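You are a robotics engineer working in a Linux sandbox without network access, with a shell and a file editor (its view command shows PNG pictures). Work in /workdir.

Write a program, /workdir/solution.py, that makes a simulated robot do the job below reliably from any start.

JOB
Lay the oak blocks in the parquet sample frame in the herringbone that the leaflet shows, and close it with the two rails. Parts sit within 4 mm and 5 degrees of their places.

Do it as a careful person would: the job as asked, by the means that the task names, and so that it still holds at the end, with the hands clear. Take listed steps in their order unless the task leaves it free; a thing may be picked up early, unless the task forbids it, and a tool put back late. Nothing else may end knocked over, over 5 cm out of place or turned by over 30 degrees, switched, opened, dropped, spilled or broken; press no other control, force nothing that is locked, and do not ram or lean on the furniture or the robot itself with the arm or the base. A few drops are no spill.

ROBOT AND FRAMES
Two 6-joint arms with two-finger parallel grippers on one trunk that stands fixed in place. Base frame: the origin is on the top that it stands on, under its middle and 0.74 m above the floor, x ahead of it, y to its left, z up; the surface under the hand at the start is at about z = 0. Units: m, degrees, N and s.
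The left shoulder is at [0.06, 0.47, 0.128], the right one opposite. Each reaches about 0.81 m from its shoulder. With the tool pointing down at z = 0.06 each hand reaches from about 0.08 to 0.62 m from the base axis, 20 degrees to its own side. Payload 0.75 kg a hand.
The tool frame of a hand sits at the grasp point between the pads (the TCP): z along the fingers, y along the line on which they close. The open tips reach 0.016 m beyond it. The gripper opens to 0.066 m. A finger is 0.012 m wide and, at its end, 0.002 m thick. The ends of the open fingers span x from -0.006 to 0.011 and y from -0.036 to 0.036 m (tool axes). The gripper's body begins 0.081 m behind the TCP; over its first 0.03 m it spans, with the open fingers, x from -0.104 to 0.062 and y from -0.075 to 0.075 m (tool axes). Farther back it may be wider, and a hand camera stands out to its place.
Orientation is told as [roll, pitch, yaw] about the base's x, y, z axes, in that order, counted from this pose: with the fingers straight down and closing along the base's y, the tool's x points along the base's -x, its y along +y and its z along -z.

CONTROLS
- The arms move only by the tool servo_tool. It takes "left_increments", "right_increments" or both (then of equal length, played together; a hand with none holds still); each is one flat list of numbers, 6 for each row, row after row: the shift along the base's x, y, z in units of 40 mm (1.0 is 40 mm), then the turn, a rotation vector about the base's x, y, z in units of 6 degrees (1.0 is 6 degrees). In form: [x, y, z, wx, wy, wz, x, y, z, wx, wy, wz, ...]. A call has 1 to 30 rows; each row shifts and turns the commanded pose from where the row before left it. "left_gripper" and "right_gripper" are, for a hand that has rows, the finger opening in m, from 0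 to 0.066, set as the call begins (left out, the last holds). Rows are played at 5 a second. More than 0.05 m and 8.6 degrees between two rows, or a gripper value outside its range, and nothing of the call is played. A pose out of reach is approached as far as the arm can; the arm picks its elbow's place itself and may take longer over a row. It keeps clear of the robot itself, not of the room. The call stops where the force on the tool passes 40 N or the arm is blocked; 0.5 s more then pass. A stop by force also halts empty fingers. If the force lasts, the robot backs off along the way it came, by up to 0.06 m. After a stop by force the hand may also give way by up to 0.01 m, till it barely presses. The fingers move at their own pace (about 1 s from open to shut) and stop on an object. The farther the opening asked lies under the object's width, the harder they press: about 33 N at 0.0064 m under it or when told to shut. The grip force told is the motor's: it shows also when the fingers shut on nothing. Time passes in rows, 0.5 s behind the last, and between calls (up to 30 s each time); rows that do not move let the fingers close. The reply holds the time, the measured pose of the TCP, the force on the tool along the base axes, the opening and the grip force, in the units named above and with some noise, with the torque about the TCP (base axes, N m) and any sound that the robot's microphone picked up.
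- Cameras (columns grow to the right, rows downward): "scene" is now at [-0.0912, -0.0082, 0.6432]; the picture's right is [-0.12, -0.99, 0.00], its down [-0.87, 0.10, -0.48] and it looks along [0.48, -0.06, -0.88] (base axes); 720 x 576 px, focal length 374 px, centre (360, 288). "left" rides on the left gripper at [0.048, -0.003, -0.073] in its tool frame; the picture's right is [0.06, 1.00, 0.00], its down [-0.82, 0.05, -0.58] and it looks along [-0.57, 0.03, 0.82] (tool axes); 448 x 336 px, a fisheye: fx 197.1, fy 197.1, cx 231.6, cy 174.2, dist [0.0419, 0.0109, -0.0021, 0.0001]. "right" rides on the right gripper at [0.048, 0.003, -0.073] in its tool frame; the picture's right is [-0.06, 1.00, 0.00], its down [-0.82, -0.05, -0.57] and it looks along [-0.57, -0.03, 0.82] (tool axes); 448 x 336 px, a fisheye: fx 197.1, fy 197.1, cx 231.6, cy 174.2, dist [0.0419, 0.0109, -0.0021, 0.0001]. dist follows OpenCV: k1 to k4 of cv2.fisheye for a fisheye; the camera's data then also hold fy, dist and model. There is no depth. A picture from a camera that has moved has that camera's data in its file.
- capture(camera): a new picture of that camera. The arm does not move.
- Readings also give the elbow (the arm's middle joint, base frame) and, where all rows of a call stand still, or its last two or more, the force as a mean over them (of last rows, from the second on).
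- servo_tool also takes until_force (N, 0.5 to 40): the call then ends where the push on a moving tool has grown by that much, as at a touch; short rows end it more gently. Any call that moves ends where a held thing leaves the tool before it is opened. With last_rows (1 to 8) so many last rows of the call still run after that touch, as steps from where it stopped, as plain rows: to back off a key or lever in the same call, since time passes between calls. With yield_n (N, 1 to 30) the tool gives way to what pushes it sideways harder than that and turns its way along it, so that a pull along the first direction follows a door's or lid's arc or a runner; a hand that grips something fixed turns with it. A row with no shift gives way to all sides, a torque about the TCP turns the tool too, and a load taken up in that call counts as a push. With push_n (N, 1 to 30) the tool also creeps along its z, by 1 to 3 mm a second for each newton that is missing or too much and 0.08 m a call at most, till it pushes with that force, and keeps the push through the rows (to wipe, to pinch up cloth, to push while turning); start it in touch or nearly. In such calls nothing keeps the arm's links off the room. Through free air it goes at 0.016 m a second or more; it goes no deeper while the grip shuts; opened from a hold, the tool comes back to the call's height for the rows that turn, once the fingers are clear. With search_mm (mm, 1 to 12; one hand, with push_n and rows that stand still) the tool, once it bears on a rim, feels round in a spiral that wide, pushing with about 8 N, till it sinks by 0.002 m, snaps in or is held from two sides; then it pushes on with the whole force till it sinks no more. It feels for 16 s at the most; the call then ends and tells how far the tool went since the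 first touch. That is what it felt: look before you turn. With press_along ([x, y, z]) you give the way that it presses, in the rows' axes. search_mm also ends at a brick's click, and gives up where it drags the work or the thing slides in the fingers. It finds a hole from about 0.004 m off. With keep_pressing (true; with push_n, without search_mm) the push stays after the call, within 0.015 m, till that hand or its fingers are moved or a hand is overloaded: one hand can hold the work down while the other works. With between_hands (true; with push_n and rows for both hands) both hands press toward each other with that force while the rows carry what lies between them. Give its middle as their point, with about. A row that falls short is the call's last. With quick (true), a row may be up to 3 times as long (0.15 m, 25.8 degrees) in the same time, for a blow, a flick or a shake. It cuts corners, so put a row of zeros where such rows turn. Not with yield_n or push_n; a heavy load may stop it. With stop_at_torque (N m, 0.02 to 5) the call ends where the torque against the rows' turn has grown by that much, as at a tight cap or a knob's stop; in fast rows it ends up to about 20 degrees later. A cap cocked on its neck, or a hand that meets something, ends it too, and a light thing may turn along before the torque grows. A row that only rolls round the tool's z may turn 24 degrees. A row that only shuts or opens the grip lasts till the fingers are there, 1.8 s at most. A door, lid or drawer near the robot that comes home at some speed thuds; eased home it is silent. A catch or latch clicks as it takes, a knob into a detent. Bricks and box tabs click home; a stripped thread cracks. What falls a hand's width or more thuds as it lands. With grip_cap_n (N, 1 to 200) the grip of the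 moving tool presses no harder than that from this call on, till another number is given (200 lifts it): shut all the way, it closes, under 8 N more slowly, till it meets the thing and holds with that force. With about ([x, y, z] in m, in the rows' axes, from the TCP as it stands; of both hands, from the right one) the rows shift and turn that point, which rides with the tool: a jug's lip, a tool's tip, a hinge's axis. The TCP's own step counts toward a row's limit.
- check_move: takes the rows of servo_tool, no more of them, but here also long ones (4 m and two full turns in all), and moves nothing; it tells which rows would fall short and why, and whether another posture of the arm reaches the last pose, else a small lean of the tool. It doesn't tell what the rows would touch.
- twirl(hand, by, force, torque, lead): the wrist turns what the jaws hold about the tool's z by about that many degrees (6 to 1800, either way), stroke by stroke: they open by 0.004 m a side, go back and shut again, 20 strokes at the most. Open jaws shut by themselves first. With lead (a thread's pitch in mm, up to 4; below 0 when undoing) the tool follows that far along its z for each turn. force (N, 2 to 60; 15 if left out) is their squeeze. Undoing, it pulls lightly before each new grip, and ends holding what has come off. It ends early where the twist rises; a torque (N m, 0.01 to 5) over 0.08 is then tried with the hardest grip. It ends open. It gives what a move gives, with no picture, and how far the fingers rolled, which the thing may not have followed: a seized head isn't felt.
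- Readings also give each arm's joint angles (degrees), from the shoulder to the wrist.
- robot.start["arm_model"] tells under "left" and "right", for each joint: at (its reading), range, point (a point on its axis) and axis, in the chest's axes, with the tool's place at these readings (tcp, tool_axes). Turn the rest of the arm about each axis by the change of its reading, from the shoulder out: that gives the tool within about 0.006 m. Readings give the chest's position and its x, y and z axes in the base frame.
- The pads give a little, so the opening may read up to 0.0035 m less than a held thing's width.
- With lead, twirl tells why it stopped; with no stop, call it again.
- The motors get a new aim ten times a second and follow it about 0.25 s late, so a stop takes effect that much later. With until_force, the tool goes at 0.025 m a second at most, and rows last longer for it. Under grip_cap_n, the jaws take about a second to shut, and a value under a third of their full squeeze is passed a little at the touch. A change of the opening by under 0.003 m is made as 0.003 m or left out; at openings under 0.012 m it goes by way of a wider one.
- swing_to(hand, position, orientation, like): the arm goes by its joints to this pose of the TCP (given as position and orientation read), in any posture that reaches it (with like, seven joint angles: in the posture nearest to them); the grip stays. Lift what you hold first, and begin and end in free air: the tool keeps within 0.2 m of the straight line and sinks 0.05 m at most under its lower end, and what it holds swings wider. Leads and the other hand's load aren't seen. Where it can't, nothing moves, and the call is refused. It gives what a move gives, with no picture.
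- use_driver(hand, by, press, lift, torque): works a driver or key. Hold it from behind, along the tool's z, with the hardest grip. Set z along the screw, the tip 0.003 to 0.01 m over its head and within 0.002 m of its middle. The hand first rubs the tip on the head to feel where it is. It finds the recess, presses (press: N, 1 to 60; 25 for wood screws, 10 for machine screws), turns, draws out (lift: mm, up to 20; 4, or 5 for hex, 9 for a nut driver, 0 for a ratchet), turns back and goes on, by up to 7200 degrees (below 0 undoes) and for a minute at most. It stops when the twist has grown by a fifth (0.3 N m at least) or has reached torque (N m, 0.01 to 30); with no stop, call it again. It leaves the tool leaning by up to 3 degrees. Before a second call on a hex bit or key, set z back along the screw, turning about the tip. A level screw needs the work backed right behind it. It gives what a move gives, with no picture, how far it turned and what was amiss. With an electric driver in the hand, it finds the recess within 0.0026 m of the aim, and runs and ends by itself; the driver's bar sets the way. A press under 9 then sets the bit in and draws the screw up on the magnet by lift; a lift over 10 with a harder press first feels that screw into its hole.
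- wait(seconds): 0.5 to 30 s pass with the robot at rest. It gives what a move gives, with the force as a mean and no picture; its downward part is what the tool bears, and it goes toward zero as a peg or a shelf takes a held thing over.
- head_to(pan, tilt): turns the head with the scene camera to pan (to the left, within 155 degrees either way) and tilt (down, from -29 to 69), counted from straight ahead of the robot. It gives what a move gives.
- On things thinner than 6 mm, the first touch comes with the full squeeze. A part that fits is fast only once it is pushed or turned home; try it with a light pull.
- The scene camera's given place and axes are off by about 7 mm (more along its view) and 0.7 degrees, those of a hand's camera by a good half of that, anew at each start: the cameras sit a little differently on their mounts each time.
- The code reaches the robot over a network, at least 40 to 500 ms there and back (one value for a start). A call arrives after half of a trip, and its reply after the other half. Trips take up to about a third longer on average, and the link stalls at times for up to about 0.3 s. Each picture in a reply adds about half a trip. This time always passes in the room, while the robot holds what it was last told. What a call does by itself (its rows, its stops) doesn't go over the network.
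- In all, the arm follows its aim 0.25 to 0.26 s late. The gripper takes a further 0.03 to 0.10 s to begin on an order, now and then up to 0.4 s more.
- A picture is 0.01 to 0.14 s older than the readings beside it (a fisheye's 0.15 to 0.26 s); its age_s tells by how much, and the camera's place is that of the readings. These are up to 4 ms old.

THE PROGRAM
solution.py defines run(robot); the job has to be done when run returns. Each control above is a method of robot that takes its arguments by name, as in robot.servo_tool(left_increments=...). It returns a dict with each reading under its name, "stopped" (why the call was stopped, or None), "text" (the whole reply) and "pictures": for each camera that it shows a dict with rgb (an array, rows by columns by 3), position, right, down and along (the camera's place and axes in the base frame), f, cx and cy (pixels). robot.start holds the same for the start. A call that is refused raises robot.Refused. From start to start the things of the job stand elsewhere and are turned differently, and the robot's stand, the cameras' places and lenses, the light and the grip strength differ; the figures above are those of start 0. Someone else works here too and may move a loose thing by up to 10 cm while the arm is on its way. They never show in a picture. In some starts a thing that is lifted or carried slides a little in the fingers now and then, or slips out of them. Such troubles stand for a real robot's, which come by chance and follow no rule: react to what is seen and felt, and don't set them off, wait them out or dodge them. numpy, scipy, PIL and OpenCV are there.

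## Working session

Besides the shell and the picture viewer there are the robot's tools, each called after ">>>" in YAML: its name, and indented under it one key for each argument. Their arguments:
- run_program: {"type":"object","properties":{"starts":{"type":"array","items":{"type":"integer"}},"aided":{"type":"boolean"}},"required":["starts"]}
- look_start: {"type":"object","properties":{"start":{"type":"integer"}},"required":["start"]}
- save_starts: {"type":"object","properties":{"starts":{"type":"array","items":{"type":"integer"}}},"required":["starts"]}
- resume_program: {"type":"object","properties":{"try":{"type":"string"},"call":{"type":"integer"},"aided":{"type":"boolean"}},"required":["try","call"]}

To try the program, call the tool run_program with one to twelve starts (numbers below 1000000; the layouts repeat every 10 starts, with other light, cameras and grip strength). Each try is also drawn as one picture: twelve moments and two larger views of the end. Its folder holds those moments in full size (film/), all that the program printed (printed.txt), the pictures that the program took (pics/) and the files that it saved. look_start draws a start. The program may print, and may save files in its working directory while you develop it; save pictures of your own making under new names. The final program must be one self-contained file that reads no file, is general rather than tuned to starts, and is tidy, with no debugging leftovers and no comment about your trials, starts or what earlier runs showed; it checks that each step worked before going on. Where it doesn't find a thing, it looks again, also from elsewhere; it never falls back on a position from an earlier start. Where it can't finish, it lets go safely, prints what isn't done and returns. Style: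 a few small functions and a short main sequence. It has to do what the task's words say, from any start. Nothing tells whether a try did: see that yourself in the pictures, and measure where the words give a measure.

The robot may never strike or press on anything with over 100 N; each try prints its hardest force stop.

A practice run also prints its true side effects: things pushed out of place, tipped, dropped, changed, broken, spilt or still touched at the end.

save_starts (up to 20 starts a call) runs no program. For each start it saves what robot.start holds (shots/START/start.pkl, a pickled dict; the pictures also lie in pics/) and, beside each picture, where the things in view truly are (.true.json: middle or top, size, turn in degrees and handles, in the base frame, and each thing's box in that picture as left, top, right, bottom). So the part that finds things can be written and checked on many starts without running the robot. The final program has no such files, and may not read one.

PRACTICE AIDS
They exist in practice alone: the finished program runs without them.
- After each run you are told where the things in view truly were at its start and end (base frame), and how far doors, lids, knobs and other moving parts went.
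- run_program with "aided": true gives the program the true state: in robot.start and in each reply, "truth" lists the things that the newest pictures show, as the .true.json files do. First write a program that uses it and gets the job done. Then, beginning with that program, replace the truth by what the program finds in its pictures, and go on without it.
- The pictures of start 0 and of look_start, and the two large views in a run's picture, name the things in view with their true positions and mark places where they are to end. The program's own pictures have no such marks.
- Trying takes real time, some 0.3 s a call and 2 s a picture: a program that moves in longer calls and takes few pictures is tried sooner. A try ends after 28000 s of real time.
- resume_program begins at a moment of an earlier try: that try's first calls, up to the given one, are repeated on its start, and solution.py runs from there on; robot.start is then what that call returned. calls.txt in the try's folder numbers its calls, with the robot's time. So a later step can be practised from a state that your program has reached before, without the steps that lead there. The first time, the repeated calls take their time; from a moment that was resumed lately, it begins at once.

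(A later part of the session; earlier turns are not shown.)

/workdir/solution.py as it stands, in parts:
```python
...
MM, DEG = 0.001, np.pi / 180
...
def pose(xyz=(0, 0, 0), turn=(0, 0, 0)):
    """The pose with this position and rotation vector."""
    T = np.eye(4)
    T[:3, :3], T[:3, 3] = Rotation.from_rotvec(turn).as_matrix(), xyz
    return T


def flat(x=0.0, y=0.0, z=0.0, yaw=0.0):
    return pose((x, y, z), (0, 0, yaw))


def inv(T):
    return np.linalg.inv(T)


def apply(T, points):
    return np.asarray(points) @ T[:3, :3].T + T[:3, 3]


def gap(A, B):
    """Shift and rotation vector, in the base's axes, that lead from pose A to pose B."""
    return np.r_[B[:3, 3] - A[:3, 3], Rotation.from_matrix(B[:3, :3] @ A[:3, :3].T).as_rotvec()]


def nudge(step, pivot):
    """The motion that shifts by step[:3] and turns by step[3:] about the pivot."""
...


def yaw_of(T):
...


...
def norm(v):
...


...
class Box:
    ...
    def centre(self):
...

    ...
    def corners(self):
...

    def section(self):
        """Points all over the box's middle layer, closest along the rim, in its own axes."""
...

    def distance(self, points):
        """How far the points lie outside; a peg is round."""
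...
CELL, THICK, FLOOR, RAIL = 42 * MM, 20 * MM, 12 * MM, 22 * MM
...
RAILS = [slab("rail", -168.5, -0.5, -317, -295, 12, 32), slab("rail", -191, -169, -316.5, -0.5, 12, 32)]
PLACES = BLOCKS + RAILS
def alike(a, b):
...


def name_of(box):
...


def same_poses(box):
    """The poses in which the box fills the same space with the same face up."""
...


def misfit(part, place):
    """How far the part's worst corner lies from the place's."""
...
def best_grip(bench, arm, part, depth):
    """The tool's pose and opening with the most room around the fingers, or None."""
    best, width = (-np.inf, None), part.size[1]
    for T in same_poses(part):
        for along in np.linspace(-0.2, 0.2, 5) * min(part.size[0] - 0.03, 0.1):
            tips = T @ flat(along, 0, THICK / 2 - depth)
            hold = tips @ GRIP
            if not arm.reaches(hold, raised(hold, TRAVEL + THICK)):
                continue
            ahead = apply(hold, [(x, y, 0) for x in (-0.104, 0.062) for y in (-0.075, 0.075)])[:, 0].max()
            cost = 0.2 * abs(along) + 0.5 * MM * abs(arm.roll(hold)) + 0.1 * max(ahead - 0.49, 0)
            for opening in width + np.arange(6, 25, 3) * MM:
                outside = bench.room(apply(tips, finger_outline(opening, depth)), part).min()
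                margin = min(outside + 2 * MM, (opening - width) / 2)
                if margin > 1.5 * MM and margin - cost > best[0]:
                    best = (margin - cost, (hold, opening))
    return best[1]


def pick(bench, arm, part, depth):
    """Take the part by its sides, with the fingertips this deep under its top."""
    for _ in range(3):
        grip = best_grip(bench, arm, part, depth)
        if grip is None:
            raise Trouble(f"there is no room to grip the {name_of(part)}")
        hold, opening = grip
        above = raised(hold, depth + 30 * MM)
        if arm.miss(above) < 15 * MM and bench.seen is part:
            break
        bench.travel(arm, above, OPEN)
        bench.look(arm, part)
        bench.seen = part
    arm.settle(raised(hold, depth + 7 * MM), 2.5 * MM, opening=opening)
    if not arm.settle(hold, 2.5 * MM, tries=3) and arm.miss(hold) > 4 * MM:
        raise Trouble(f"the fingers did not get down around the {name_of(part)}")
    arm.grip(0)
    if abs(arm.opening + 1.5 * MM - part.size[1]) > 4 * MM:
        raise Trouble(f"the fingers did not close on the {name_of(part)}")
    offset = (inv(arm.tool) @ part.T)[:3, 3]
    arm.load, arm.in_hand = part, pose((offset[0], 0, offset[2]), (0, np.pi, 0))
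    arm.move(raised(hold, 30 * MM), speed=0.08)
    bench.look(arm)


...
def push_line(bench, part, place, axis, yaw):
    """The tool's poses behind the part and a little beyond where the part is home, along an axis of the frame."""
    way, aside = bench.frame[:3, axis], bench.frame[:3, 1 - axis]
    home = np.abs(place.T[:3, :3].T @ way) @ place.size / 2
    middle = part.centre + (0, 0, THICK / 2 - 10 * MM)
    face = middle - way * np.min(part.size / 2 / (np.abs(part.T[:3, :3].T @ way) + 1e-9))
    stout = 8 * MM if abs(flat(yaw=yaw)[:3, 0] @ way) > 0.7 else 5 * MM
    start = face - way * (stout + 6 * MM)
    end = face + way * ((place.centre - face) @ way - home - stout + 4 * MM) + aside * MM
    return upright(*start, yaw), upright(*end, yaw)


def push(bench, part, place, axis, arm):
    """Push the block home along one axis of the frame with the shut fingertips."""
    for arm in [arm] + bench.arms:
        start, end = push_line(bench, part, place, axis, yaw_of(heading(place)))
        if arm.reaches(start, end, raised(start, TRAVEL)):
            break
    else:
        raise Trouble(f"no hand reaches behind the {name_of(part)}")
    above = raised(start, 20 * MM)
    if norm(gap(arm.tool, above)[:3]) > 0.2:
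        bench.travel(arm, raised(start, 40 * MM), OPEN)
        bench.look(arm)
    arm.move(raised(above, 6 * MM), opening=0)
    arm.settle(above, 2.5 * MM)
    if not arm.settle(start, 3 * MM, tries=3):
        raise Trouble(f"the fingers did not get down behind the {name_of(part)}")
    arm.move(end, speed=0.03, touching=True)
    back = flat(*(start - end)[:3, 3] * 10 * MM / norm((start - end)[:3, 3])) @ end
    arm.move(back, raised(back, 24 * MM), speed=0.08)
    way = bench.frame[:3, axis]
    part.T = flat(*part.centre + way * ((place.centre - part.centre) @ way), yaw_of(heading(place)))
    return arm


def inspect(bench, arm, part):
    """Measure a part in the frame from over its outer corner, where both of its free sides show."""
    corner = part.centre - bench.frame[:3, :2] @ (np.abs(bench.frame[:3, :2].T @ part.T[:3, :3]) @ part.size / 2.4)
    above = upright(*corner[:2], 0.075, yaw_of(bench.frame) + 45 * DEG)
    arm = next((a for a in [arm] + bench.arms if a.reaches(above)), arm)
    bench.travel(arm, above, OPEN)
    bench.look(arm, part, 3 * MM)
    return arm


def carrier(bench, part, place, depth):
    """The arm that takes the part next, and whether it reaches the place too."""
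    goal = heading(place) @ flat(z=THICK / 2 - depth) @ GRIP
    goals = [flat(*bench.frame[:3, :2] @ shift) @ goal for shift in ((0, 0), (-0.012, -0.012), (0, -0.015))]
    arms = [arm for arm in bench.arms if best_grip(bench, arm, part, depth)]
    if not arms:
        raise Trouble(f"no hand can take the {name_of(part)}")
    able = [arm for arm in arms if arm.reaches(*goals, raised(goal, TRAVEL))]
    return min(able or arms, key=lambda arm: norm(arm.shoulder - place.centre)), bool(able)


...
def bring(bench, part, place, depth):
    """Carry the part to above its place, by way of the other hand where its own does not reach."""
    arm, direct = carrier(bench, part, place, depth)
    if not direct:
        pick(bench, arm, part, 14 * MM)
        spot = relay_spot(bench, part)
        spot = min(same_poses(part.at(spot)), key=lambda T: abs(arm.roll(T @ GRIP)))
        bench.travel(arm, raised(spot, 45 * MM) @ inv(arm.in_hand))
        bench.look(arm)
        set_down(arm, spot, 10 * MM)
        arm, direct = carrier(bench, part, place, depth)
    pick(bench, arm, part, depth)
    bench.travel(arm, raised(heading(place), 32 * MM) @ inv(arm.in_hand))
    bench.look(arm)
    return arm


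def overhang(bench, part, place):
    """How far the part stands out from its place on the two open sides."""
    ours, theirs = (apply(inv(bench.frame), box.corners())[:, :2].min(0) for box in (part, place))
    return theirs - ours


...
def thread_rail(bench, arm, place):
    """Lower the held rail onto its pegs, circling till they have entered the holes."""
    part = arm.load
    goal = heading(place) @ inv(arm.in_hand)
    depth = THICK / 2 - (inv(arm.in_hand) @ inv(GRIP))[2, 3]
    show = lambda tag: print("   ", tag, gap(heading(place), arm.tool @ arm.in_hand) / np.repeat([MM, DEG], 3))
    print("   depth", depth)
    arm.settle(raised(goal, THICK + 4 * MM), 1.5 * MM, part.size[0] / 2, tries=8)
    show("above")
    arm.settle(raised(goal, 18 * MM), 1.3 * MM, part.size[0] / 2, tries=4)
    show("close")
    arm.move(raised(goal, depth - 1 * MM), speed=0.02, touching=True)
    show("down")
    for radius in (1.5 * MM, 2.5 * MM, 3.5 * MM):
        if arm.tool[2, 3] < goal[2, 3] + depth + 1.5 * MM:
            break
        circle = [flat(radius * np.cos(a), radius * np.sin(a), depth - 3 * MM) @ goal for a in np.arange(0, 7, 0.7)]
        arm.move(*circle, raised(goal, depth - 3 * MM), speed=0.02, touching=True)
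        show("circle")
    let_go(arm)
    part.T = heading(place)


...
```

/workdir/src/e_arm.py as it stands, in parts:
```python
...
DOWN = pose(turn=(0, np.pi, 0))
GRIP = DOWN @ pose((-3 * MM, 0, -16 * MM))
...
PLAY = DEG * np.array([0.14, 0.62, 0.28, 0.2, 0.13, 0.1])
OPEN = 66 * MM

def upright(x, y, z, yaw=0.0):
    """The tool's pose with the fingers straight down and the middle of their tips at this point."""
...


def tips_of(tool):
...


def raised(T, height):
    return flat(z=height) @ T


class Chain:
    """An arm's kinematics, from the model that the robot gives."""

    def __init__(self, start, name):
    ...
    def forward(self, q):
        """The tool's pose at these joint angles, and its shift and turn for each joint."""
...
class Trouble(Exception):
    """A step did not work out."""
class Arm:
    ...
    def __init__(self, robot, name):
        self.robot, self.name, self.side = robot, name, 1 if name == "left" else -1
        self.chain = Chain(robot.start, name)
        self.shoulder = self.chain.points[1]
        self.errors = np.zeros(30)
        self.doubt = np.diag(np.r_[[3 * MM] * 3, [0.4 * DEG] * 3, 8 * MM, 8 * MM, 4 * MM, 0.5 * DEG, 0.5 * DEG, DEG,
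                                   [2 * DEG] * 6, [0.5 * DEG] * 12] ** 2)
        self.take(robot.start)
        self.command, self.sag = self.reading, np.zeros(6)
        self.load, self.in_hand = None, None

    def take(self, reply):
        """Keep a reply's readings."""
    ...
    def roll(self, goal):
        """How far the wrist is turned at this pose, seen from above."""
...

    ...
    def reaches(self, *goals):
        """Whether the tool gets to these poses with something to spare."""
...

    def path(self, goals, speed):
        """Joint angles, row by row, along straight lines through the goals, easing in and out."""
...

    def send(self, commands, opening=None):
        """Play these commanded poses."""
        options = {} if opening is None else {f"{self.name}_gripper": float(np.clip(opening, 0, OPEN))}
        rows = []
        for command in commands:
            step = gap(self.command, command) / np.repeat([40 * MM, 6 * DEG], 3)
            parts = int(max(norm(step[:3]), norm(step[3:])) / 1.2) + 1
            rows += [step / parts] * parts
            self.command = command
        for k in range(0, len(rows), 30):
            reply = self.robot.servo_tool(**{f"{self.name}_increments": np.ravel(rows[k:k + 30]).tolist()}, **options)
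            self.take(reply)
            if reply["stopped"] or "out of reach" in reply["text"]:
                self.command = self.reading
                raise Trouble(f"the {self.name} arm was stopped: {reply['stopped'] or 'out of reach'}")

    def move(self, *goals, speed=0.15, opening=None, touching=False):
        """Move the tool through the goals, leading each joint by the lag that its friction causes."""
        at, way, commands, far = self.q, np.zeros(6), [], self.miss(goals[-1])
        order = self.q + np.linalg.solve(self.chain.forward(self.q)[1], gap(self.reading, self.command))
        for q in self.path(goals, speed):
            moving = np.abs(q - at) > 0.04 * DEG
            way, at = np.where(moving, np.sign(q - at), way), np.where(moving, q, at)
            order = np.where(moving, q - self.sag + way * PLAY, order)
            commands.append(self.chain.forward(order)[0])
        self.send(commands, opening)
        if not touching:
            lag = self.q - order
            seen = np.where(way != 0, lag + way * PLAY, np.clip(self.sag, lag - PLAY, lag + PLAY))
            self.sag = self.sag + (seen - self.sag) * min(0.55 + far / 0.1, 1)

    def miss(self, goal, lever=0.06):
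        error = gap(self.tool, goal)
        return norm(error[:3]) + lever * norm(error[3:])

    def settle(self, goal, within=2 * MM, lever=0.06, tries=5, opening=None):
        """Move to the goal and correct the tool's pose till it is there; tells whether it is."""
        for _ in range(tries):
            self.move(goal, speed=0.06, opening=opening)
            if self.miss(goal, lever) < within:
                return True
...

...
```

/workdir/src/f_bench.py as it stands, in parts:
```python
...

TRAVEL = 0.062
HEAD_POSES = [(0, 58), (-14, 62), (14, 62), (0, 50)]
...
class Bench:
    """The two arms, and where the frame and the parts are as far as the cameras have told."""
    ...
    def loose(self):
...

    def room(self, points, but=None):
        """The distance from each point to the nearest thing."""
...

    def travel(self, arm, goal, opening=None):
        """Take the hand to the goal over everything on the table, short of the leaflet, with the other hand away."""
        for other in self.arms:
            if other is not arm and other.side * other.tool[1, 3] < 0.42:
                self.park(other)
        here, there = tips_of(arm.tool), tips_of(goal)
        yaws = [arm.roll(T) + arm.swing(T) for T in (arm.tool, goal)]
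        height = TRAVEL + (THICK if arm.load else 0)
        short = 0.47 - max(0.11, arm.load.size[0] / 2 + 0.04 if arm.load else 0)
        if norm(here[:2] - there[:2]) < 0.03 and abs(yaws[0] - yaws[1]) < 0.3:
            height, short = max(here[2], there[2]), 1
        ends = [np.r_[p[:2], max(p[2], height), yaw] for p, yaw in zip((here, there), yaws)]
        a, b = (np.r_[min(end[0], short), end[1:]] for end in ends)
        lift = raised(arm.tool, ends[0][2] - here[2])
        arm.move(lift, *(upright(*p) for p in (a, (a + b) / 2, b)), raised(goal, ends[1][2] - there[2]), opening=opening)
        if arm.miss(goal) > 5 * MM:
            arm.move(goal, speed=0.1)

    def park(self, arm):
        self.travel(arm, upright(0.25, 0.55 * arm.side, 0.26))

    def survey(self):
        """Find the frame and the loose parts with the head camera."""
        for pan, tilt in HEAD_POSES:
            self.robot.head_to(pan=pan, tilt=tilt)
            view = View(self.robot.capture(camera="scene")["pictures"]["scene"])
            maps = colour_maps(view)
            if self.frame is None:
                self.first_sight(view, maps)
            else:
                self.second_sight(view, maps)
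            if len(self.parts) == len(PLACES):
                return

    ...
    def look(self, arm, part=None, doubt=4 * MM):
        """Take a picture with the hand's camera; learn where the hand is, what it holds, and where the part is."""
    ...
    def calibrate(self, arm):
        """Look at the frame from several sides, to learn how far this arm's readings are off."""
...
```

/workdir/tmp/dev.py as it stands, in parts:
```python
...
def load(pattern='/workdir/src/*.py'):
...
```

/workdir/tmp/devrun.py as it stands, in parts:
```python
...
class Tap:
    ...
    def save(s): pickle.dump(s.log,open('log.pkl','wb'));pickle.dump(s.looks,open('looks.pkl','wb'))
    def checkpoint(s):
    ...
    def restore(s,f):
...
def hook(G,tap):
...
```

```bash
cd /workdir; python - <<'E'
p='src/e_arm.py';s=open(p).read()
old=s[s.index('    def send(self'):s.index('    def miss(self')]
new='''    def send(self, commands, opening=None):
        """Play these commanded poses; tells whether they were played to the end."""
        options = {} if opening is None else {f"{self.name}_gripper": float(np.clip(opening, 0, OPEN))}
        rows = []
        for command in commands:
            step = gap(self.command, command) / np.repeat([40 * MM, 6 * DEG], 3)
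            parts = int(max(norm(step[:3]), norm(step[3:])) / 1.2) + 1
            rows += [step / parts] * parts
            self.command = command
        for k in range(0, len(rows), 30):
            reply = self.robot.servo_tool(**{f"{self.name}_increments": np.ravel(rows[k:k + 30]).tolist()}, **options)
            self.take(reply)
            if reply["stopped"] or "out of reach" in reply["text"]:
                self.command = self.reading
                if self.load and not self.holds():
                    raise Trouble(f"the {name_of(self.load)} slipped out of the {self.name} hand")
                return False
        return True

    def holds(self):
        return self.load is not None and abs(self.opening + 1.5 * MM - self.load.size[1]) < 4 * MM

    def sagged(self, T, sign):
        """Where a commanded pose comes to rest but for friction (sign 1), or the other way round (sign -1)."""
        droop = DROOP * norm(T[:2, 3] - self.shoulder[:2])
        return nudge(sign * (self.sag - (0, 0, droop, 0, 0, 0)), T[:3, 3]) @ T

    def move(self, *goals, speed=0.15, opening=None, touching=False):
        """Move the tool through the goals, leading each joint by the lag that its friction causes."""
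        at, way, commands, far = self.q, np.zeros(6), [], self.miss(goals[-1])
        slack = np.linalg.lstsq(self.chain.forward(at)[1], gap(self.reading, self.sagged(self.command, 1)), 0.003)[0]
        order = at + np.clip(slack, -2 * PLAY, 2 * PLAY)
        for q in self.path(goals, speed):
            moving = np.abs(q - at) > 0.04 * DEG
            way, at = np.where(moving, np.sign(q - at), way), np.where(moving, q, at)
            order = np.where(moving, q + way * PLAY, order)
            commands.append(self.sagged(self.chain.forward(order)[0], -1))
        if not self.send(commands, opening) and not touching:
            raise Trouble(f"the {self.name} arm was stopped on its way")
        if not touching:
            lag = self.q - order
            lag += np.where(way != 0, way * PLAY, -np.clip(lag, -PLAY, PLAY))
            self.sag = self.sag + self.chain.forward(self.q)[1] @ lag * min(0.55 + far / 0.1, 1)

'''
s=s.replace(old,new)
s=s.replace("OPEN = 66 * MM","DROOP = 0.028\nOPEN = 66 * MM")
s=s.replace("        self.command, self.sag = self.reading, np.zeros(6)\n","        self.command, self.sag = self.reading, np.r_[0, 0, DROOP * norm(self.reading[:2, 3] - self.shoulder[:2]), 0, 0, 0]\n")
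s=s.replace('''def raised(T, height):
    return flat(z=height) @ T
''','''def raised(T, height):
    return flat(z=height) @ T


def drawn_back(tool, distance):
    return tool @ flat(z=-distance)
''')
open(p,'w').write(s)

p='src/f_bench.py';s=open(p).read()
s=s.replace("TRAVEL = 0.062","TRAVEL = 0.048")
s=s.replace("        height = TRAVEL + (THICK if arm.load else 0)\n","        height = TRAVEL + (THICK - arm.depth() if arm.load else 0)\n")
s=s.replace('''        self.travel(arm, upright(0.25, 0.55 * arm.side, 0.26))
''','''        if arm.miss(arm.park) > 0.02:
            self.travel(arm, arm.park)
''')
s=s.replace("if other is not arm and other.side * other.tool[1, 3] < 0.42:","if other is not arm and (other.side * other.tool[1, 3] < 0.42 or arm.side * goal[1, 3] < -0.1):")
s=s.replace('''        for pan, tilt in HEAD_POSES:
''','''        for arm in self.arms:
            self.park(arm)
        for pan, tilt in HEAD_POSES:
''')
open(p,'w').write(s)
p='src/e_arm.py';s=open(p).read()
s=s.replace("        self.shoulder = self.chain.points[1]\n","        self.shoulder, self.park = self.chain.points[1], upright(0.25, 0.55 * self.side, 0.26)\n")
s=s.replace('''    def sagged(self''','''    def depth(self):
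        """How far under the held part's top the fingertips are."""
        return THICK / 2 - tips_of(inv(self.in_hand))[2]

    def sagged(self''')
open(p,'w').write(s)
E
cat > src/g_work.py <<'E'
# ---------------------------------------------------------------- picking up and putting down

DEEP, SHALLOW = 14 * MM, 8.5 * MM


def finger_outline(opening, depth):
    """Points on the outer faces of both fingers, this far up from their tips, in the axes of the tips."""
    y = opening / 2 + 2 * MM + 0.3 * depth
    return np.array([(x, side * y, 0) for x in (-8 * MM, 0, 8 * MM) for side in (1, -1)])


def best_grip(bench, arm, part, depth):
    """The tool's pose and opening with the most room around the fingers, or None."""
    best, width = (-np.inf, None), part.size[1]
    for T in same_poses(part):
        for along in np.linspace(-0.2, 0.2, 5) * min(part.size[0] - 0.03, 0.1):
            tips = T @ flat(along, 0, part.size[2] / 2 - depth)
            hold = tips @ GRIP
            if not arm.reaches(hold, drawn_back(hold, 0.06)):
                continue
            ahead = apply(hold, [(x, y, 0) for x in (-0.104, 0.062) for y in (-0.075, 0.075)])[:, 0].max()
            cost = 0.2 * abs(along) + 0.5 * MM * abs(arm.roll(hold)) + 0.1 * max(ahead - 0.49, 0)
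            for opening in width + np.arange(6, 25, 3) * MM:
                outside = bench.room(apply(tips, finger_outline(opening, depth)), part).min()
                margin = min(outside + 2 * MM, (opening - width) / 2)
                if margin > 1.5 * MM and margin - cost > best[0]:
                    best = (margin - cost, (hold, opening))
    return best[1]


def approach(bench, arm, part, depth):
    """Hover over the part and measure it, till the grip that it calls for lies right under the hand."""
    grip = best_grip(bench, arm, part, depth)
    for _ in range(3):
        if grip is None:
            break
        bench.travel(arm, drawn_back(grip[0], depth + 30 * MM), OPEN)
        bench.look(arm, part)
        grip = best_grip(bench, arm, part, depth)
        if grip and arm.miss(drawn_back(grip[0], depth + 30 * MM)) < 20 * MM:
            return grip
    raise Trouble(f"there is no room to grip the {name_of(part)}")


def pick(bench, arm, part, depth):
    """Take the part by its sides, with the fingertips this deep under its top."""
    hold, opening = approach(bench, arm, part, depth)
    arm.settle(drawn_back(hold, depth + 7 * MM), 2.5 * MM, opening=opening)
    if not arm.settle(hold, 2.5 * MM, tries=3) and arm.miss(hold) > 4 * MM:
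        raise Trouble(f"the fingers did not get down around the {name_of(part)}")
    arm.grip(0)
    arm.load, arm.in_hand = part, pose((inv(arm.tool) @ part.T)[:3, 3] * (1, 0, 1)) @ DOWN
    if not arm.holds():
        raise Trouble(f"the fingers did not close on the {name_of(part)}")
    arm.move(raised(hold, 25 * MM), speed=0.08)
    bench.look(arm)


def let_go(arm):
    """Open the fingers a little and draw them back."""
    part, tool, depth = arm.load, arm.tool, arm.depth()
    part.T, arm.load = tool @ arm.in_hand, None
    arm.grip(arm.opening + 7 * MM)
    arm.move(drawn_back(tool, depth + 12 * MM), speed=0.06)


def lower(arm, T, margin):
    """Lower the held part straight to this pose; tells whether it got all the way down."""
    goal = T @ inv(arm.in_hand)
    arm.settle(raised(goal, THICK + 5 * MM), np.clip(0.55 * margin, 1.5 * MM, 3 * MM), arm.load.size[0] / 2, tries=8)
    arm.move(raised(goal, 3 * MM), speed=0.04, touching=True)
    for press in (1.5 * MM, 3 * MM):
        if arm.tool[2, 3] < goal[2, 3] + 8 * MM:
            arm.move(raised(goal, -press), speed=0.03, touching=True)
        if arm.tool[2, 3] < goal[2, 3] + press:
            return True
    arm.move(raised(goal, THICK + 12 * MM), speed=0.06)
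    return False


def free_spot(bench, arm):
    """A pose for the held part on the table, clear of everything: before the frame, or on the arm's own side."""
    part, best = arm.load, (-np.inf, None)
    spots = [(x, y, np.pi / 2) for x in (0.135, 0.15) for y in np.arange(-0.08, 0.081, 0.02)]
    spots += [(x, y * arm.side, 0) for x in np.arange(0.24, 0.4, 0.03) for y in np.arange(0.22, 0.56, 0.03)]
    for x, y, yaw in spots:
        T = min(same_poses(part.at(flat(x, y, THICK / 2, yaw))), key=lambda T: abs(arm.roll(T @ GRIP)))
        score = min(bench.room(apply(T, part.section()), part).min(), 0.025) - 0.02 * abs(y)
        if score > best[0] and arm.reaches(T @ inv(arm.in_hand)):
            best = (score, T)
    return best[1]


def put_aside(bench, arm):
    """Put the held part down on the table, if possible where both hands reach it."""
    part, spot = arm.load, free_spot(bench, arm)
    bench.travel(arm, raised(spot, TRAVEL) @ inv(arm.in_hand))
    bench.look(arm)
    if not lower(arm, spot, 10 * MM):
        raise Trouble(f"the {name_of(part)} did not get down to the table")
    let_go(arm)
    part.T = flat(*part.centre[:2], THICK / 2, yaw_of(part.T))


def heading(place):
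    """The part's pose at a place such that the hand's camera looks toward the walls."""
    return place.T @ flat(yaw=np.pi / 2) if np.isclose(place.size[0], place.size[1]) else place.T


def carrier(bench, part, place, depth):
    """The arm that takes the part next, and whether it reaches the place too."""
    goals = [flat(0, shift, height) @ heading(place) @ GRIP for shift in (0, -0.015) for height in (0, TRAVEL)]
    arms = [arm for arm in bench.arms if best_grip(bench, arm, part, depth)]
    if not arms:
        raise Trouble(f"no hand can take the {name_of(part)}")
    able = [arm for arm in arms if arm.reaches(*goals)]
    return min(able or arms, key=lambda arm: norm(arm.shoulder - place.centre)), bool(able)


def bring(bench, part, place, depth):
    """Carry the part to above its place, by way of the other hand where its own does not reach."""
    for _ in range(3):
        arm, direct = carrier(bench, part, place, depth)
        pick(bench, arm, part, depth if direct else DEEP)
        if direct:
            bench.travel(arm, raised(heading(place), TRAVEL - FLOOR) @ inv(arm.in_hand))
            return arm
        put_aside(bench, arm)
    raise Trouble(f"the {name_of(part)} could not be passed to the other hand")


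# ---------------------------------------------------------------- laying the blocks

def landing(bench, arm, place):
    """The pose close to its place at which the held block and the fingers go down with the most room, and that room."""
    part = arm.load
    fingers = apply(inv(GRIP @ arm.in_hand), finger_outline(part.size[1], arm.depth())) * (1, 1, 0)
    points = np.vstack([part.section(), fingers]) + (0, 0, 3 * MM)
    steps = -np.r_[2:9, 10:16, 18:33:2] * MM
    shifts = np.array([(x, y) for x in steps for y in steps if max(x, y) > -16 * MM]) @ bench.frame[:3, :2].T
    best = (-np.inf, None, 0)
    for turn in np.arange(-9, 10, 1.5) * DEG:
        T = heading(place) @ flat(yaw=turn)
        margin = bench.room(apply(T, points) + shifts[:, None], part).min(1)
        score = np.minimum(margin, 5 * MM) - 0.04 * norm(shifts) - 0.003 * abs(turn)
        if score.max() > best[0]:
            best = (score.max(), pose(shifts[score.argmax()]) @ T, margin[score.argmax()])
    if best[2] < 0.5 * MM:
        raise Trouble(f"there is no room for the {name_of(part)} at its place")
    return best[1:]


def set_in(bench, arm, place):
    """Set the held block down on the board next to its place."""
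    part = arm.load
    for _ in range(4):
        bench.look(arm)
        T, margin = landing(bench, arm, place)
        if lower(arm, T, margin):
            let_go(arm)
            part.T = flat(*part.centre[:2], T[2, 3], yaw_of(part.T))
            return
    raise Trouble(f"the {name_of(part)} did not go down to the board")


def push_line(bench, part, place, axis):
    """The tool's poses behind the part and a little beyond where the part is home, along an axis of the frame."""
    way, aside, yaw = bench.frame[:3, axis], bench.frame[:3, 1 - axis], yaw_of(heading(place))
    face = part.centre - way * np.min(part.size / 2 / (np.abs(way @ part.T[:3, :3]) + 1e-9))
    to_go = (place.centre - face) @ way - np.abs(way @ place.T[:3, :3]) @ place.size / 2
    stout = 8 * MM if abs(flat(yaw=yaw)[:3, 0] @ way) > 0.7 else 5 * MM
    start, end = face - way * (stout + 6 * MM), face + way * (to_go - stout + 4 * MM) + aside * MM
    return upright(*start, yaw), upright(*end, yaw)


def take_over(bench, arm, *goals):
    """This arm if it reaches the goals, else the other one."""
    for arm in [arm] + bench.arms:
        if arm.reaches(*goals):
            return arm
    raise Trouble("neither hand reaches that far")


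def push(bench, arm, part, place, axis):
    """Push the block home along one axis of the frame with the shut fingertips."""
    start, end = push_line(bench, part, place, axis)
    arm = take_over(bench, arm, start, end, raised(start, TRAVEL))
    if norm(gap(arm.tool, start)[:3]) > 0.2:
        bench.travel(arm, raised(start, TRAVEL), OPEN)
        bench.look(arm)
    arm.move(raised(start, 26 * MM), opening=0)
    arm.settle(raised(start, 18 * MM), 2.5 * MM)
    if not arm.settle(start, 3 * MM, tries=3):
        raise Trouble(f"the fingers did not get down behind the {name_of(part)}")
    arm.move(end, speed=0.03, touching=True)
    way = bench.frame[:3, axis]
    back = pose(-10 * MM * way) @ end
    arm.move(back, raised(back, 24 * MM), speed=0.08)
    part.T = flat(*part.centre + way * ((place.centre - part.centre) @ way), yaw_of(heading(place)))
    return arm


def inspect(bench, arm, part):
    """Measure a part in the frame from over its outer corner, where both of its free sides show."""
    extent = np.abs(bench.frame[:3, :2].T @ part.T[:3, :3]) @ np.minimum(part.size, 0.13)
    above = upright(*(part.centre - bench.frame[:3, :2] @ extent / 2.4)[:2], 0.075, yaw_of(bench.frame) + 45 * DEG)
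    arm = take_over(bench, arm, above)
    bench.travel(arm, above, OPEN)
    bench.look(arm, part, 3 * MM)
    return arm


def overhang(bench, part, place):
    """How far the part stands out from its place on the two open sides."""
    ours, theirs = (apply(inv(bench.frame), box.corners())[:, :2].min(0) for box in (part, place))
    return theirs - ours


def push_home(bench, arm, part, place):
    """Push the block on its long side and on its end, till the camera shows it home."""
    side = int(abs(heading(place)[:3, 1] @ bench.frame[:3, 1]) > 0.7)
    for allowed in np.array([1.0, 1.0, 1.3, 1.6, 2.0]) * MM:
        arm = inspect(bench, arm, part)
        axes = [axis for axis in (side, 1 - side) if overhang(bench, part, place)[axis] > allowed]
        if not axes and misfit(part, place) < 3 * MM:
            return
        for axis in axes:
            arm = push(bench, arm, part, place, axis)
    raise Trouble(f"the {name_of(part)} does not go home")


def lay_block(bench, part, place):
    arm = min(bench.arms, key=lambda arm: norm(arm.shoulder - place.centre))
    if not beside(part, place):
        hemmed_in = place.size[0] < 1.5 * CELL and min(place.distance(peg.centre) for peg in bench.pegs) < 20 * MM
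        arm = bring(bench, part, place, SHALLOW if hemmed_in else DEEP)
        set_in(bench, arm, place)
    push_home(bench, arm, part, place)


def beside(part, place):
    """Whether the block lies on the board so near its place that pushes get it there."""
    turn = min(norm(gap(T, place.T)[3:]) for T in same_poses(part))
    return alike(part, place) and abs(part.centre[2] - place.centre[2]) < 2 * MM and turn < 15 * DEG and misfit(part, place) < 0.04


# ---------------------------------------------------------------- closing with the rails

def thread_rail(bench, arm, place):
    """Lower the held rail onto its pegs, circling till they have entered the holes."""
    part = arm.load
    bench.look(arm)
    goal, depth = heading(place) @ inv(arm.in_hand), arm.depth()
    show = lambda tag: print("   ", tag, gap(heading(place), arm.tool @ arm.in_hand) / np.repeat([MM, DEG], 3))
    print("   depth", depth * 1e3, arm.opening * 1e3)
    arm.settle(raised(goal, THICK + 4 * MM), 1.8 * MM, part.size[0] / 2, tries=8)
    show("above")
    arm.settle(raised(goal, 18 * MM), 1.5 * MM, part.size[0] / 2, tries=4)
    show("close")
    arm.move(raised(goal, depth - 1 * MM), speed=0.02, touching=True)
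    show("down")
    for radius in (1.5 * MM, 2.5 * MM, 3.5 * MM):
        if arm.tool[2, 3] < goal[2, 3] + depth + 1.5 * MM:
            break
        circle = [flat(radius * np.cos(a), radius * np.sin(a), depth - 3 * MM) @ goal for a in np.arange(0, 7, 0.7)]
        arm.move(*circle, raised(goal, depth - 3 * MM), speed=0.02, touching=True)
        show("circle")
    let_go(arm)
    part.T = heading(place)


def lay_rail(bench, part, place):
    arm = bring(bench, part, place, SHALLOW)
    bench.robot.checkpoint()
    thread_rail(bench, arm, place)
    arm = inspect(bench, arm, part)
E
cat > src/h_main.py <<'E'
# ---------------------------------------------------------------- the job

def choose(bench, kind):
    """The loose part for this place: one that is in the frame already, else the one from the fitting side."""
    parts = sorted((p for p in bench.loose() if alike(upright_kind(p), kind)), key=lambda p: p.centre[1])
    places = sorted((p for p in PLACES if p not in bench.laid and alike(p, kind)), key=lambda p: p.centre[1])
    if not parts:
        raise Trouble(f"no {name_of(kind)} is to be seen")
    in_frame = [p for p in parts if bench.fixed[0].distance(p.centre * (1, 1, 0)) < 20 * MM and p.centre[2] > 14 * MM]
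    return in_frame[0] if in_frame else parts[min(places.index(kind), len(parts) - 1)]


def upright_kind(part):
    return part


def regroup(bench):
    """After a step that failed: put down what is held, take the hands away and look at everything anew."""
    for arm in bench.arms:
        if arm.holds():
            put_aside(bench, arm)
        elif arm.load:
            arm.load.T, arm.load = arm.tool @ arm.in_hand, None
        if tips_of(arm.tool)[2] < TRAVEL:
            arm.move(drawn_back(arm.tool, 40 * MM), speed=0.06, opening=arm.opening + 4 * MM)
    bench.survey()


def fill(bench, kind):
    """Get a part into this place, starting over where a step fails."""
    trouble = None
    for _ in range(6):
        try:
            if trouble:
                regroup(bench)
            part = choose(bench, kind)
            (lay_rail if kind in RAILS else lay_block)(bench, part, bench.in_frame(kind))
            bench.laid[kind] = part
            return
        except Trouble as error:
            trouble = error
            print(f"Trying again: {trouble}.")
    raise trouble


def run(robot):
    bench = Bench(robot)
    for arm in bench.arms:
        arm.move(arm.park)
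    bench.survey()
    for arm in bench.arms:
        bench.calibrate(arm)
    for kind in PLACES:
        fill(bench, kind)
    for arm in bench.arms:
        bench.park(arm)
E
cat > tmp/full.py <<'E'
import sys; sys.path.insert(0,'/workdir/tmp')
import devrun
_run,_fill=run,fill
def fill(bench,kind):
    if kind in bench.laid: return
    bench.robot.bench=bench;bench.robot.checkpoint();_fill(bench,kind)
def run(robot):
    robot=devrun.Tap(robot);devrun.hook(globals(),robot)
    try:
        if RESUME:
            bench=robot.restore('/workdir/runs/'+RESUME);resumed(bench)
        else: _run(robot)
    finally:
        robot.save()
def resumed(bench):
    for kind in PLACES: fill(bench,kind)
    for arm in bench.arms: bench.park(arm)
E
cat > build.sh <<'E'
#!/bin/bash
# build.sh final | dev [RUN/cpN.pkl [extra.py]]
cd /workdir
python - "$@" <<'P'
import sys,glob
s='\n\n'.join(open(f).read() for f in sorted(glob.glob('src/*.py')))
if sys.argv[1]!='final':
    s+='\nRESUME=%r\n'%(sys.argv[2] if len(sys.argv)>2 else None)+open('tmp/full.py').read()
    if len(sys.argv)>3: s+=open(sys.argv[3]).read()
open('solution.py','w').write(s)
P
python -c "import solution" && wc -l solution.py
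E
chmod +x build.sh; ./build.sh dev
```

```text
1256 solution.py
```

>>> run_program:
  starts: [10,4]
  aided: true

```text
start 10: the program crashed; ended at 166 s after 94 calls; force stops 0; side effects: none; picture: runs/011_start10/film.png
truly, at the start (base frame, m): long light oak block middle [0.223, 0.201, 0.01], turned 2.0 degrees; long light oak block middle [0.167, -0.347, 0.01], turned -17.0 degrees; long light oak block middle [0.274, 0.268, 0.01], turned -1.0 degrees; square light oak block middle [0.422, 0.28, 0.01], turned 20.0 degrees; square dark oak block middle [0.469, -0.521, 0.01], turned 5.0 degrees; long light oak block middle [0.259, -0.445, 0.01], turned -13.0 degrees; long dark oak block middle [0.181, 0.346, 0.01], turned 19.0 degrees; short dark oak block middle [0.375, 0.205, 0.01], turned -5.0 degrees; short dark oak block middle [0.41, -0.45, 0.01], turned -12.0 degrees; long dark oak block middle [0.255, -0.538, 0.01], turned -16.0 degrees; square dark oak block middle [0.302, 0.39, 0.01], turned -14.0 degrees; long dark oak block middle [0.426, -0.375, 0.01], turned 1.0 degrees; short frame rail middle [0.293, 0.145, 0.01], turned -2.0 degrees; long frame rail middle [0.417, -0.322, 0.01], turned -1.0 degrees; parquet leaflet middle [0.587, 0.013, 0.133], turned -97.0 degrees
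truly, at the end (base frame, m): long light oak block middle [0.223, 0.201, 0.01], turned 2.0 degrees; long light oak block middle [0.167, -0.347, 0.01], turned -17.0 degrees; long light oak block middle [0.274, 0.268, 0.01], turned -1.0 degrees; square light oak block middle [0.422, 0.28, 0.01], turned 20.0 degrees; square dark oak block middle [0.469, -0.521, 0.01], turned 5.0 degrees; long light oak block middle [0.259, -0.445, 0.01], turned -13.0 degrees; long dark oak block middle [0.181, 0.346, 0.01], turned 19.0 degrees; short dark oak block middle [0.375, 0.205, 0.01], turned -5.0 degrees; short dark oak block middle [0.41, -0.45, 0.01], turned -12.0 degrees; long dark oak block middle [0.255, -0.538, 0.01], turned -16.0 degrees; square dark oak block middle [0.302, 0.39, 0.01], turned -14.0 degrees; long dark oak block middle [0.426, -0.375, 0.01], turned 1.0 degrees; short frame rail middle [0.293, 0.145, 0.01], turned -2.0 degrees; long frame rail middle [0.417, -0.322, 0.01], turned -1.0 degrees
 degrees)"]
Trying again: the left arm was stopped on its way.
84 look14 l  sup 0.89/314 corr [-0.2 -0.1 -0.2 -0.  -0.   0. ] long dark block 129/129 est-true [-1.1  0.9  0.   0.1] 0.1s
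   # 85 ["left hand out of reach, approached as far as the arm can: row 2 (row 2: the arm would meet the robot's body; short by 0.007 m and 0.0 degrees)"]
Trying again: the left arm was stopped on its way.
93 look15 l  sup 0.89/311 corr [-0.1  0.  -0.   0.   0.   0. ] long dark block 128/128 est-true [-1.2  0.9  0.   0.1] 0.1s
   # 94 ["left hand out of reach, approached as far as the arm can: row 2 (row 2: the arm would meet the robot's body; short by 0.008 m and 0.0 degrees)"]
Trying again: the left arm was stopped on its way.
Traceback (most recent call last):
  File "solution.py", line 1251, in run
    else: _run(robot)
          ~~~~^^^^^^^
  File "solution.py", line 1235, in run
    fill(bench, kind)
    ~~~~^^^^^^^^^^^^^
  File "solution.py", line 1245, in fill
    bench.robot.bench=bench;bench.robot.checkpoint();_fill(bench,kind)
                                                     ~~~~~^^^^^^^^^^^^
  File "solution.py", line 1224, in fill
    raise trouble
  File "solution.py", line 1218, in fill
    (lay_rail if kind in RAILS else lay_block)(bench, part, bench.in_frame(kind))
    ~~~~~~~~~~~~~~~~~~~~~~~~~~~~~~~~~~~~~~~~~~^^^^^^^^^^^^^^^^^^^^^^^^^^^^^^^^^^^
  File "solution.py", line 1139, in lay_block
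    arm = bring(bench, part, place, SHALLOW if hemmed_in else DEEP)
  File "solution.py", line 1027, in bring
    pick(bench, arm, part, depth if direct else DEEP)
    ~~~~^^^^^^^^^^^^^^^^^^^^^^^^^^^^^^^^^^^^^^^^^^^^^
  File "solution.py", line 951, in pick
    arm.settle(drawn_back(hold, depth + 7 * MM), 2.5 * MM, opening=opening)
    ~~~~~~~~~~^^^^^^^^^^^^^^^^^^^^^^^^^^^^^^^^^^^^^^^^^^^^^^^^^^^^^^^^^^^^^
  File "/workdir/tmp/devrun.py", line 81, in settle2
    n=tap.n;r=settle(arm,goal,*a,**k);g=G['gap'](goal,arm.tool)
              ~~~~~~^^^^^^^^^^^^^^^^^
  File "solution.py", line 714, in settle
    self.move(goal, speed=0.06, opening=opening)
    ~~~~~~~~~^^^^^^^^^^^^^^^^^^^^^^^^^^^^^^^^^^^
  File "solution.py", line 701, in move
    raise Trouble(f"the {self.name} arm was stopped on its way")
<run_path>.Trouble: the left arm was stopped on its way

start 4: the program crashed; ended at 1133 s after 644 calls; force stops 1, the hardest at 40 N; side effects: none; picture: runs/011_start4/film.png
truly, at the start (base frame, m): long light oak block middle [0.231, 0.293, 0.01], turned -9.0 degrees; long light oak block middle [0.254, -0.272, 0.01], turned 3.0 degrees; long light oak block middle [0.22, 0.386, 0.01], turned 2.0 degrees; square light oak block middle [0.442, 0.38, 0.01], turned 17.0 degrees; square dark oak block middle [0.463, -0.431, 0.01], turned -14.0 degrees; long light oak block middle [0.199, -0.362, 0.01], turned -3.0 degrees; long dark oak block middle [0.262, 0.474, 0.01], turned -11.0 degrees; short dark oak block middle [0.383, 0.288, 0.01], turned -20.0 degrees; short dark oak block middle [0.373, -0.351, 0.01], turned 7.0 degrees; long dark oak block middle [0.239, -0.438, 0.01], turned -5.0 degrees; square dark oak block middle [0.512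, 0.432, 0.01], turned 3.0 degrees; long dark oak block middle [0.429, -0.28, 0.01], turned 9.0 degrees; short frame rail middle [0.286, 0.22, 0.01], turned 0.0 degrees; long frame rail middle [0.399, -0.21, 0.01], turned 0.0 degrees
truly, at the end (base frame, m): long light oak block middle [0.3, 0.053, 0.022], turned 90.0 degrees; long light oak block middle [0.342, 0.011, 0.022], turned 90.0 degrees; long light oak block middle [0.258, 0.095, 0.022], turned 90.0 degrees; square light oak block middle [0.257, -0.12, 0.022], turned 178.0 degrees; square dark oak block middle [0.258, 0.011, 0.022], turned -90.0 degrees; long light oak block middle [0.383, -0.03, 0.022], turned 90.0 degrees; long dark oak block middle [0.341, 0.137, 0.022], turned 0.0 degrees; short dark oak block middle [0.362, 0.095, 0.022], turned 0.0 degrees; short dark oak block middle [0.279, -0.031, 0.022], turned 0.0 degrees; long dark oak block middle [0.341, -0.114, 0.022], turned 0.0 degrees; square dark oak block middle [0.383, 0.053, 0.022], turned 0.0 degrees; long dark oak block middle [0.3, -0.072, 0.022], turned 180.0 degrees; short frame rail middle [0.286, 0.22, 0.01], turned 0.0 degrees; long frame rail middle [0.399, -0.21, 0.01], turned 0.0 degrees; parquet leaflet middle [0.595, 0.044, 0.133], turned -98.0 degrees
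.1  0.5  3.5  0.3 -0.2  0.2]
Trying again: the fingers did not get down behind the square light block.
592 look80 r  sup 0.95/593 corr [ 0.3 -0.   0.1 -0.   0.  -0.1] square light block 57/58 est-true [0.2 0.2 0.  0.3] TRUE-PLACE [-1.6 -6.4  0.  -2. ] 0.3s
   settle 3 False [-0.2 -0.1  3.7  0.2 -0.2  0.1]
Trying again: the fingers did not get down behind the square light block.
606 look81 r  sup 0.95/587 corr [ 0.2  0.3  0.   0.   0.  -0. ] square light block 56/59 est-true [ 0.3  0.2  0.  -0.2] TRUE-PLACE [-1.6 -6.4  0.  -2. ] 0.3s
   settle 3 False [ 0.2  1.   3.6  0.4 -0.1  0.2]
Trying again: the fingers did not get down behind the square light block.
622 look82 r  sup 0.95/588 corr [ 0.1  0.1  0.1 -0.   0.  -0. ] square light block 57/58 est-true [0.3 0.1 0.  0. ] TRUE-PLACE [-1.6 -6.4  0.  -2. ] 0.3s
   settle 3 False [ 0.3  1.   3.9  0.2 -0.2  0.1]
Trying again: the fingers did not get down behind the square light block.
638 look83 r  sup 0.95/586 corr [-0.1  0.   0.1  0.1 -0.  -0.1] square light block 57/58 est-true [0.2 0.2 0.  0.2] TRUE-PLACE [-1.6 -6.4  0.  -2. ] 0.3s
   settle 3 False [ 0.3  1.2  3.7  0.3 -0.4  0.2]
Trying again: the fingers did not get down behind the square light block.
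Traceback (most recent call last):
  File "solution.py", line 1251, in run
    else: _run(robot)
          ~~~~^^^^^^^
  File "solution.py", line 1235, in run
    fill(bench, kind)
    ~~~~^^^^^^^^^^^^^
  File "solution.py", line 1245, in fill
    bench.robot.bench=bench;bench.robot.checkpoint();_fill(bench,kind)
                                                     ~~~~~^^^^^^^^^^^^
  File "solution.py", line 1224, in fill
    raise trouble
  File "solution.py", line 1218, in fill
    (lay_rail if kind in RAILS else lay_block)(bench, part, bench.in_frame(kind))
    ~~~~~~~~~~~~~~~~~~~~~~~~~~~~~~~~~~~~~~~~~~^^^^^^^^^^^^^^^^^^^^^^^^^^^^^^^^^^^
  File "solution.py", line 1141, in lay_block
    push_home(bench, arm, part, place)
    ~~~~~~~~~^^^^^^^^^^^^^^^^^^^^^^^^^
  File "solution.py", line 1131, in push_home
    arm = push(bench, arm, part, place, axis)
  File "solution.py", line 1097, in push
    raise Trouble(f"the fingers did not get down behind the {name_of(part)}")
<run_path>.Trouble: the fingers did not get down behind the square light block
```

```bash
cd /workdir; grep -vE " look[0-9]+ . +sup|CHECK" runs/011_start4/printed.txt | cut -c1-260 | head -30; echo; grep -E "look" runs/011_start4/printed.txt | grep load | sed -E 's/corr \[[^]]*\]//' | cut -c1-170 | awk 'NR%2==0'; echo; head -22 runs/011_start10/printed.txt | cut -c1-220 | tail -9; python - <<'E'
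import pickle
log=pickle.load(open('runs/011_start10/log.pkl','rb'))
print(log[-1][2]['text'])
E
```

```text
   mount False [-0.5 -0.9 -0.4] [-0.1 -0.1  0. ]
   mount True [-4.4 -4.7  2. ] [ 0.  -0.2  0.1]
   mount True [-1.5  0.7  2.9] [-0.   0.   0.1]
   settle 5 True [-0.5  0.3  0.5 -0.1 -0.  -0.1]
   settle 4 True [-1.2 -0.3  0.4 -0.1  0.1  0.3]
   settle 3 False [ 0.7  0.1  3.6  0.4 -0.2 -0.1]
Trying again: the fingers did not get down behind the square light block.
   # 565 ['stops so far: 1, the hardest at 40 N', 'stopped in row 5 (right hand): the force on the tool passed its limit at 40 N (the readings are from after the stop); the commanded pose is now the measured one']
   settle 3 False [-0.1  0.5  3.5  0.3 -0.2  0.2]
Trying again: the fingers did not get down behind the square light block.
   settle 3 False [-0.2 -0.1  3.7  0.2 -0.2  0.1]
Trying again: the fingers did not get down behind the square light block.
   settle 3 False [ 0.2  1.   3.6  0.4 -0.1  0.2]
Trying again: the fingers did not get down behind the square light block.
   settle 3 False [ 0.3  1.   3.9  0.2 -0.2  0.1]
Trying again: the fingers did not get down behind the square light block.
   settle 3 False [ 0.3  1.2  3.7  0.3 -0.4  0.2]
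Trying again: the fingers did not get down behind the square light block.
Traceback (most recent call last):
  File "solution.py", line 1251, in run
    else: _run(robot)
          ~~~~^^^^^^^
  File "solution.py", line 1235, in run
    fill(bench, kind)
    ~~~~^^^^^^^^^^^^^
  File "solution.py", line 1245, in fill

59 look12 l  sup 0.95/196  load 99/105 [ 1.  -0.5 11.6  0.1  0.3  0.2] est-true [ 0.  -0.3  0.4  0.4] TRUE-PLACE [ 1.   2.4 35.  -1. ] tilt 1 0.1s
114 look19 l  sup 0.86/181  load 71/78 [ 2.  -0.2 10.8  0.1 -0.2 -0.1] est-true [-0.6  0.1 -1.  -0.3] TRUE-PLACE [ 1.2  0.1 37.   0. ] tilt 1 0.1s
150 look24 l  sup 0.97/164  load 42/53 [ 3.1 -0.7 10.2 -0.1  0.8 -0.3] est-true [-0.4  0.3 -0.4  0.6] TRUE-PLACE [ 3.3  0.7 37.   0. ] tilt 2 0.1s
185 look29 r  sup 0.97/146  load 79/79 [ 3.9 -0.8 10.4  0.   0.5 -0.2] est-true [ 0.3 -0.8 -0.2  0.2] TRUE-PLACE [ 1.3  0.2 37.   0. ] tilt 1 0.1s
225 look34 r  sup 0.95/347  load 104/108 [ 3.2  0.2 11.6  0.1 -0.2 -0.2] est-true [ 0.2 -1.2 -0.1  0.2] 0.1s
236 look36 r  sup 0.97/227  load 53/56 [ 3.2 -1.2 11.3  0.1  0.8 -0.3] est-true [0.  0.2 0.3 0.2] TRUE-PLACE [-11.   -6.5  32.    0. ] tilt 1 0.1s
282 look41 l  sup 0.84/251  load 103/106 [ 2.1 -0.4 11.  -0.  -0.3  0. ] est-true [-0.1  1.6  0.4  0.1] 0.1s
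326 look47 l  sup 0.97/74  load 102/105 [ 1.9 -0.  10.7 -0.  -0.5  0.1] est-true [1.  2.2 0.3 0.2] 0.1s
364 look52 r  sup 0.92/133  load 75/78 [ 3.3 -1.  11.2 -0.   1.1 -0. ] est-true [ 1.4 -2.3  0.6  0.2] 0.1s
401 look57 r  sup 0.83/109  load 107/109 [ 4.6 -0.  12.8  0.1  0.2  0. ] est-true [ 0.1 -1.9  0.5 -0.3] 0.1s
435 look62 r  sup 0.96/125  load 89/92 [22.7 -0.1 12.   0.   0.1  0.6] est-true [ 0.3 -1.2  0.4  0.4] 0.1s
471 look67 r  sup 0.00/0  load 103/110 [ 2.2  0.3 11.9 -0.   0.2  0.1] est-true [-0.6 -2.2 -0.2  0. ] 0.0s
511 look72 l  sup 0.93/58  load 102/107 [ 5.4 -0.1  9.5 -0.2 -0.7 -0.2] est-true [ 2.2  3.3 -0.  -0.2] 0.1s
533 look75 r  sup 0.91/157  load 79/104 [ 2.1 -1.1 19.2 -0.2 -0.6  0. ] est-true [-0.9 -0.2 -0.2 -0.1] 0.2s

49 look10 l  sup 0.91/307 corr [-0.9  1.8 -0.   0.3  0.2 -0. ] long dark block 126/126 est-true [-0.5  1.5  0.   0.1] 0.1s
   # 50 ["left hand out of reach, approached as far as the arm can: row 1 (row 1: the arm would meet the robot's body; short by 0.005 m and 0.0 degrees)"]
Trying again: the left arm was stopped on its way.
57 look11 l  sup 0.89/311 corr [-0.5  0.  -0.1  0.  -0.  -0. ] long dark block 128/128 est-true [-0.7  1.2  0.   0.1] 0.1s
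   # 58 ["left hand out of reach, approached as far as the arm can: row 2 (row 2: the arm would meet the robot's body; short by 0.008 m and 0.0 degrees)"]
Trying again: the left arm was stopped on its way.
67 look12 l  sup 0.93/324 corr [ 0.1 -0.2  0.1  0.   0.   0. ] long dark block 128/128 est-true [-1.   1.1  0.   0.1] 0.1s
   # 68 ["left hand out of reach, approached as far as the arm can: row 3 (row 3: the arm would meet the robot's body; short by 0.004 m and 0.0 degrees)"]
Trying again: the left arm was stopped on its way.
time: 165.8
left_position: [0.1818, 0.3498, 0.0575]
left_orientation: [0.7, 0.4, 22.6]
left_wrist_force: [-0.1, 0.4, 5.2]
left_wrist_torque: [0.23, 0.11, -0.06]
left_grip_width: 0.0661
left_grasp_force: 0.0
left_joint angles: [44.4, -25.3, 0.0, 149.3, 0.2, 56.8, 66.9]
left_elbow: [0.0072, 0.5221, 0.4251]
left hand out of reach, approached as far as the arm can: row 2 (row 2: the arm would meet the robot's body; short by 0.008 m and 0.0 degrees)
right_position: [0.2541, -0.5577, 0.2797]
right_orientation: [0.7, -1.2, 4.7]
right_wrist_force: [0.8, -0.9, 0.7]
right_wrist_torque: [0.0, -0.01, 0.0]
right_grip_width: 0.0661
right_grasp_force: 0.1
right_joint angles: [-25.4, -27.1, 0.0, 106.2, 1.2, 100.4, -30.0]
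right_elbow: [-0.016, -0.4339, 0.4219]
left joints allow a turn about the tool's z of: [130.0, -30.0]
chest position: [-0.0001, 0.0001, 0.128]
chest axes: [[1.0, 0.0, 0.0], [0.0, 1.0, 0.0], [0.0, 0.0, 1.0]]
head pan, tilt: [0.1, 58.0]
```

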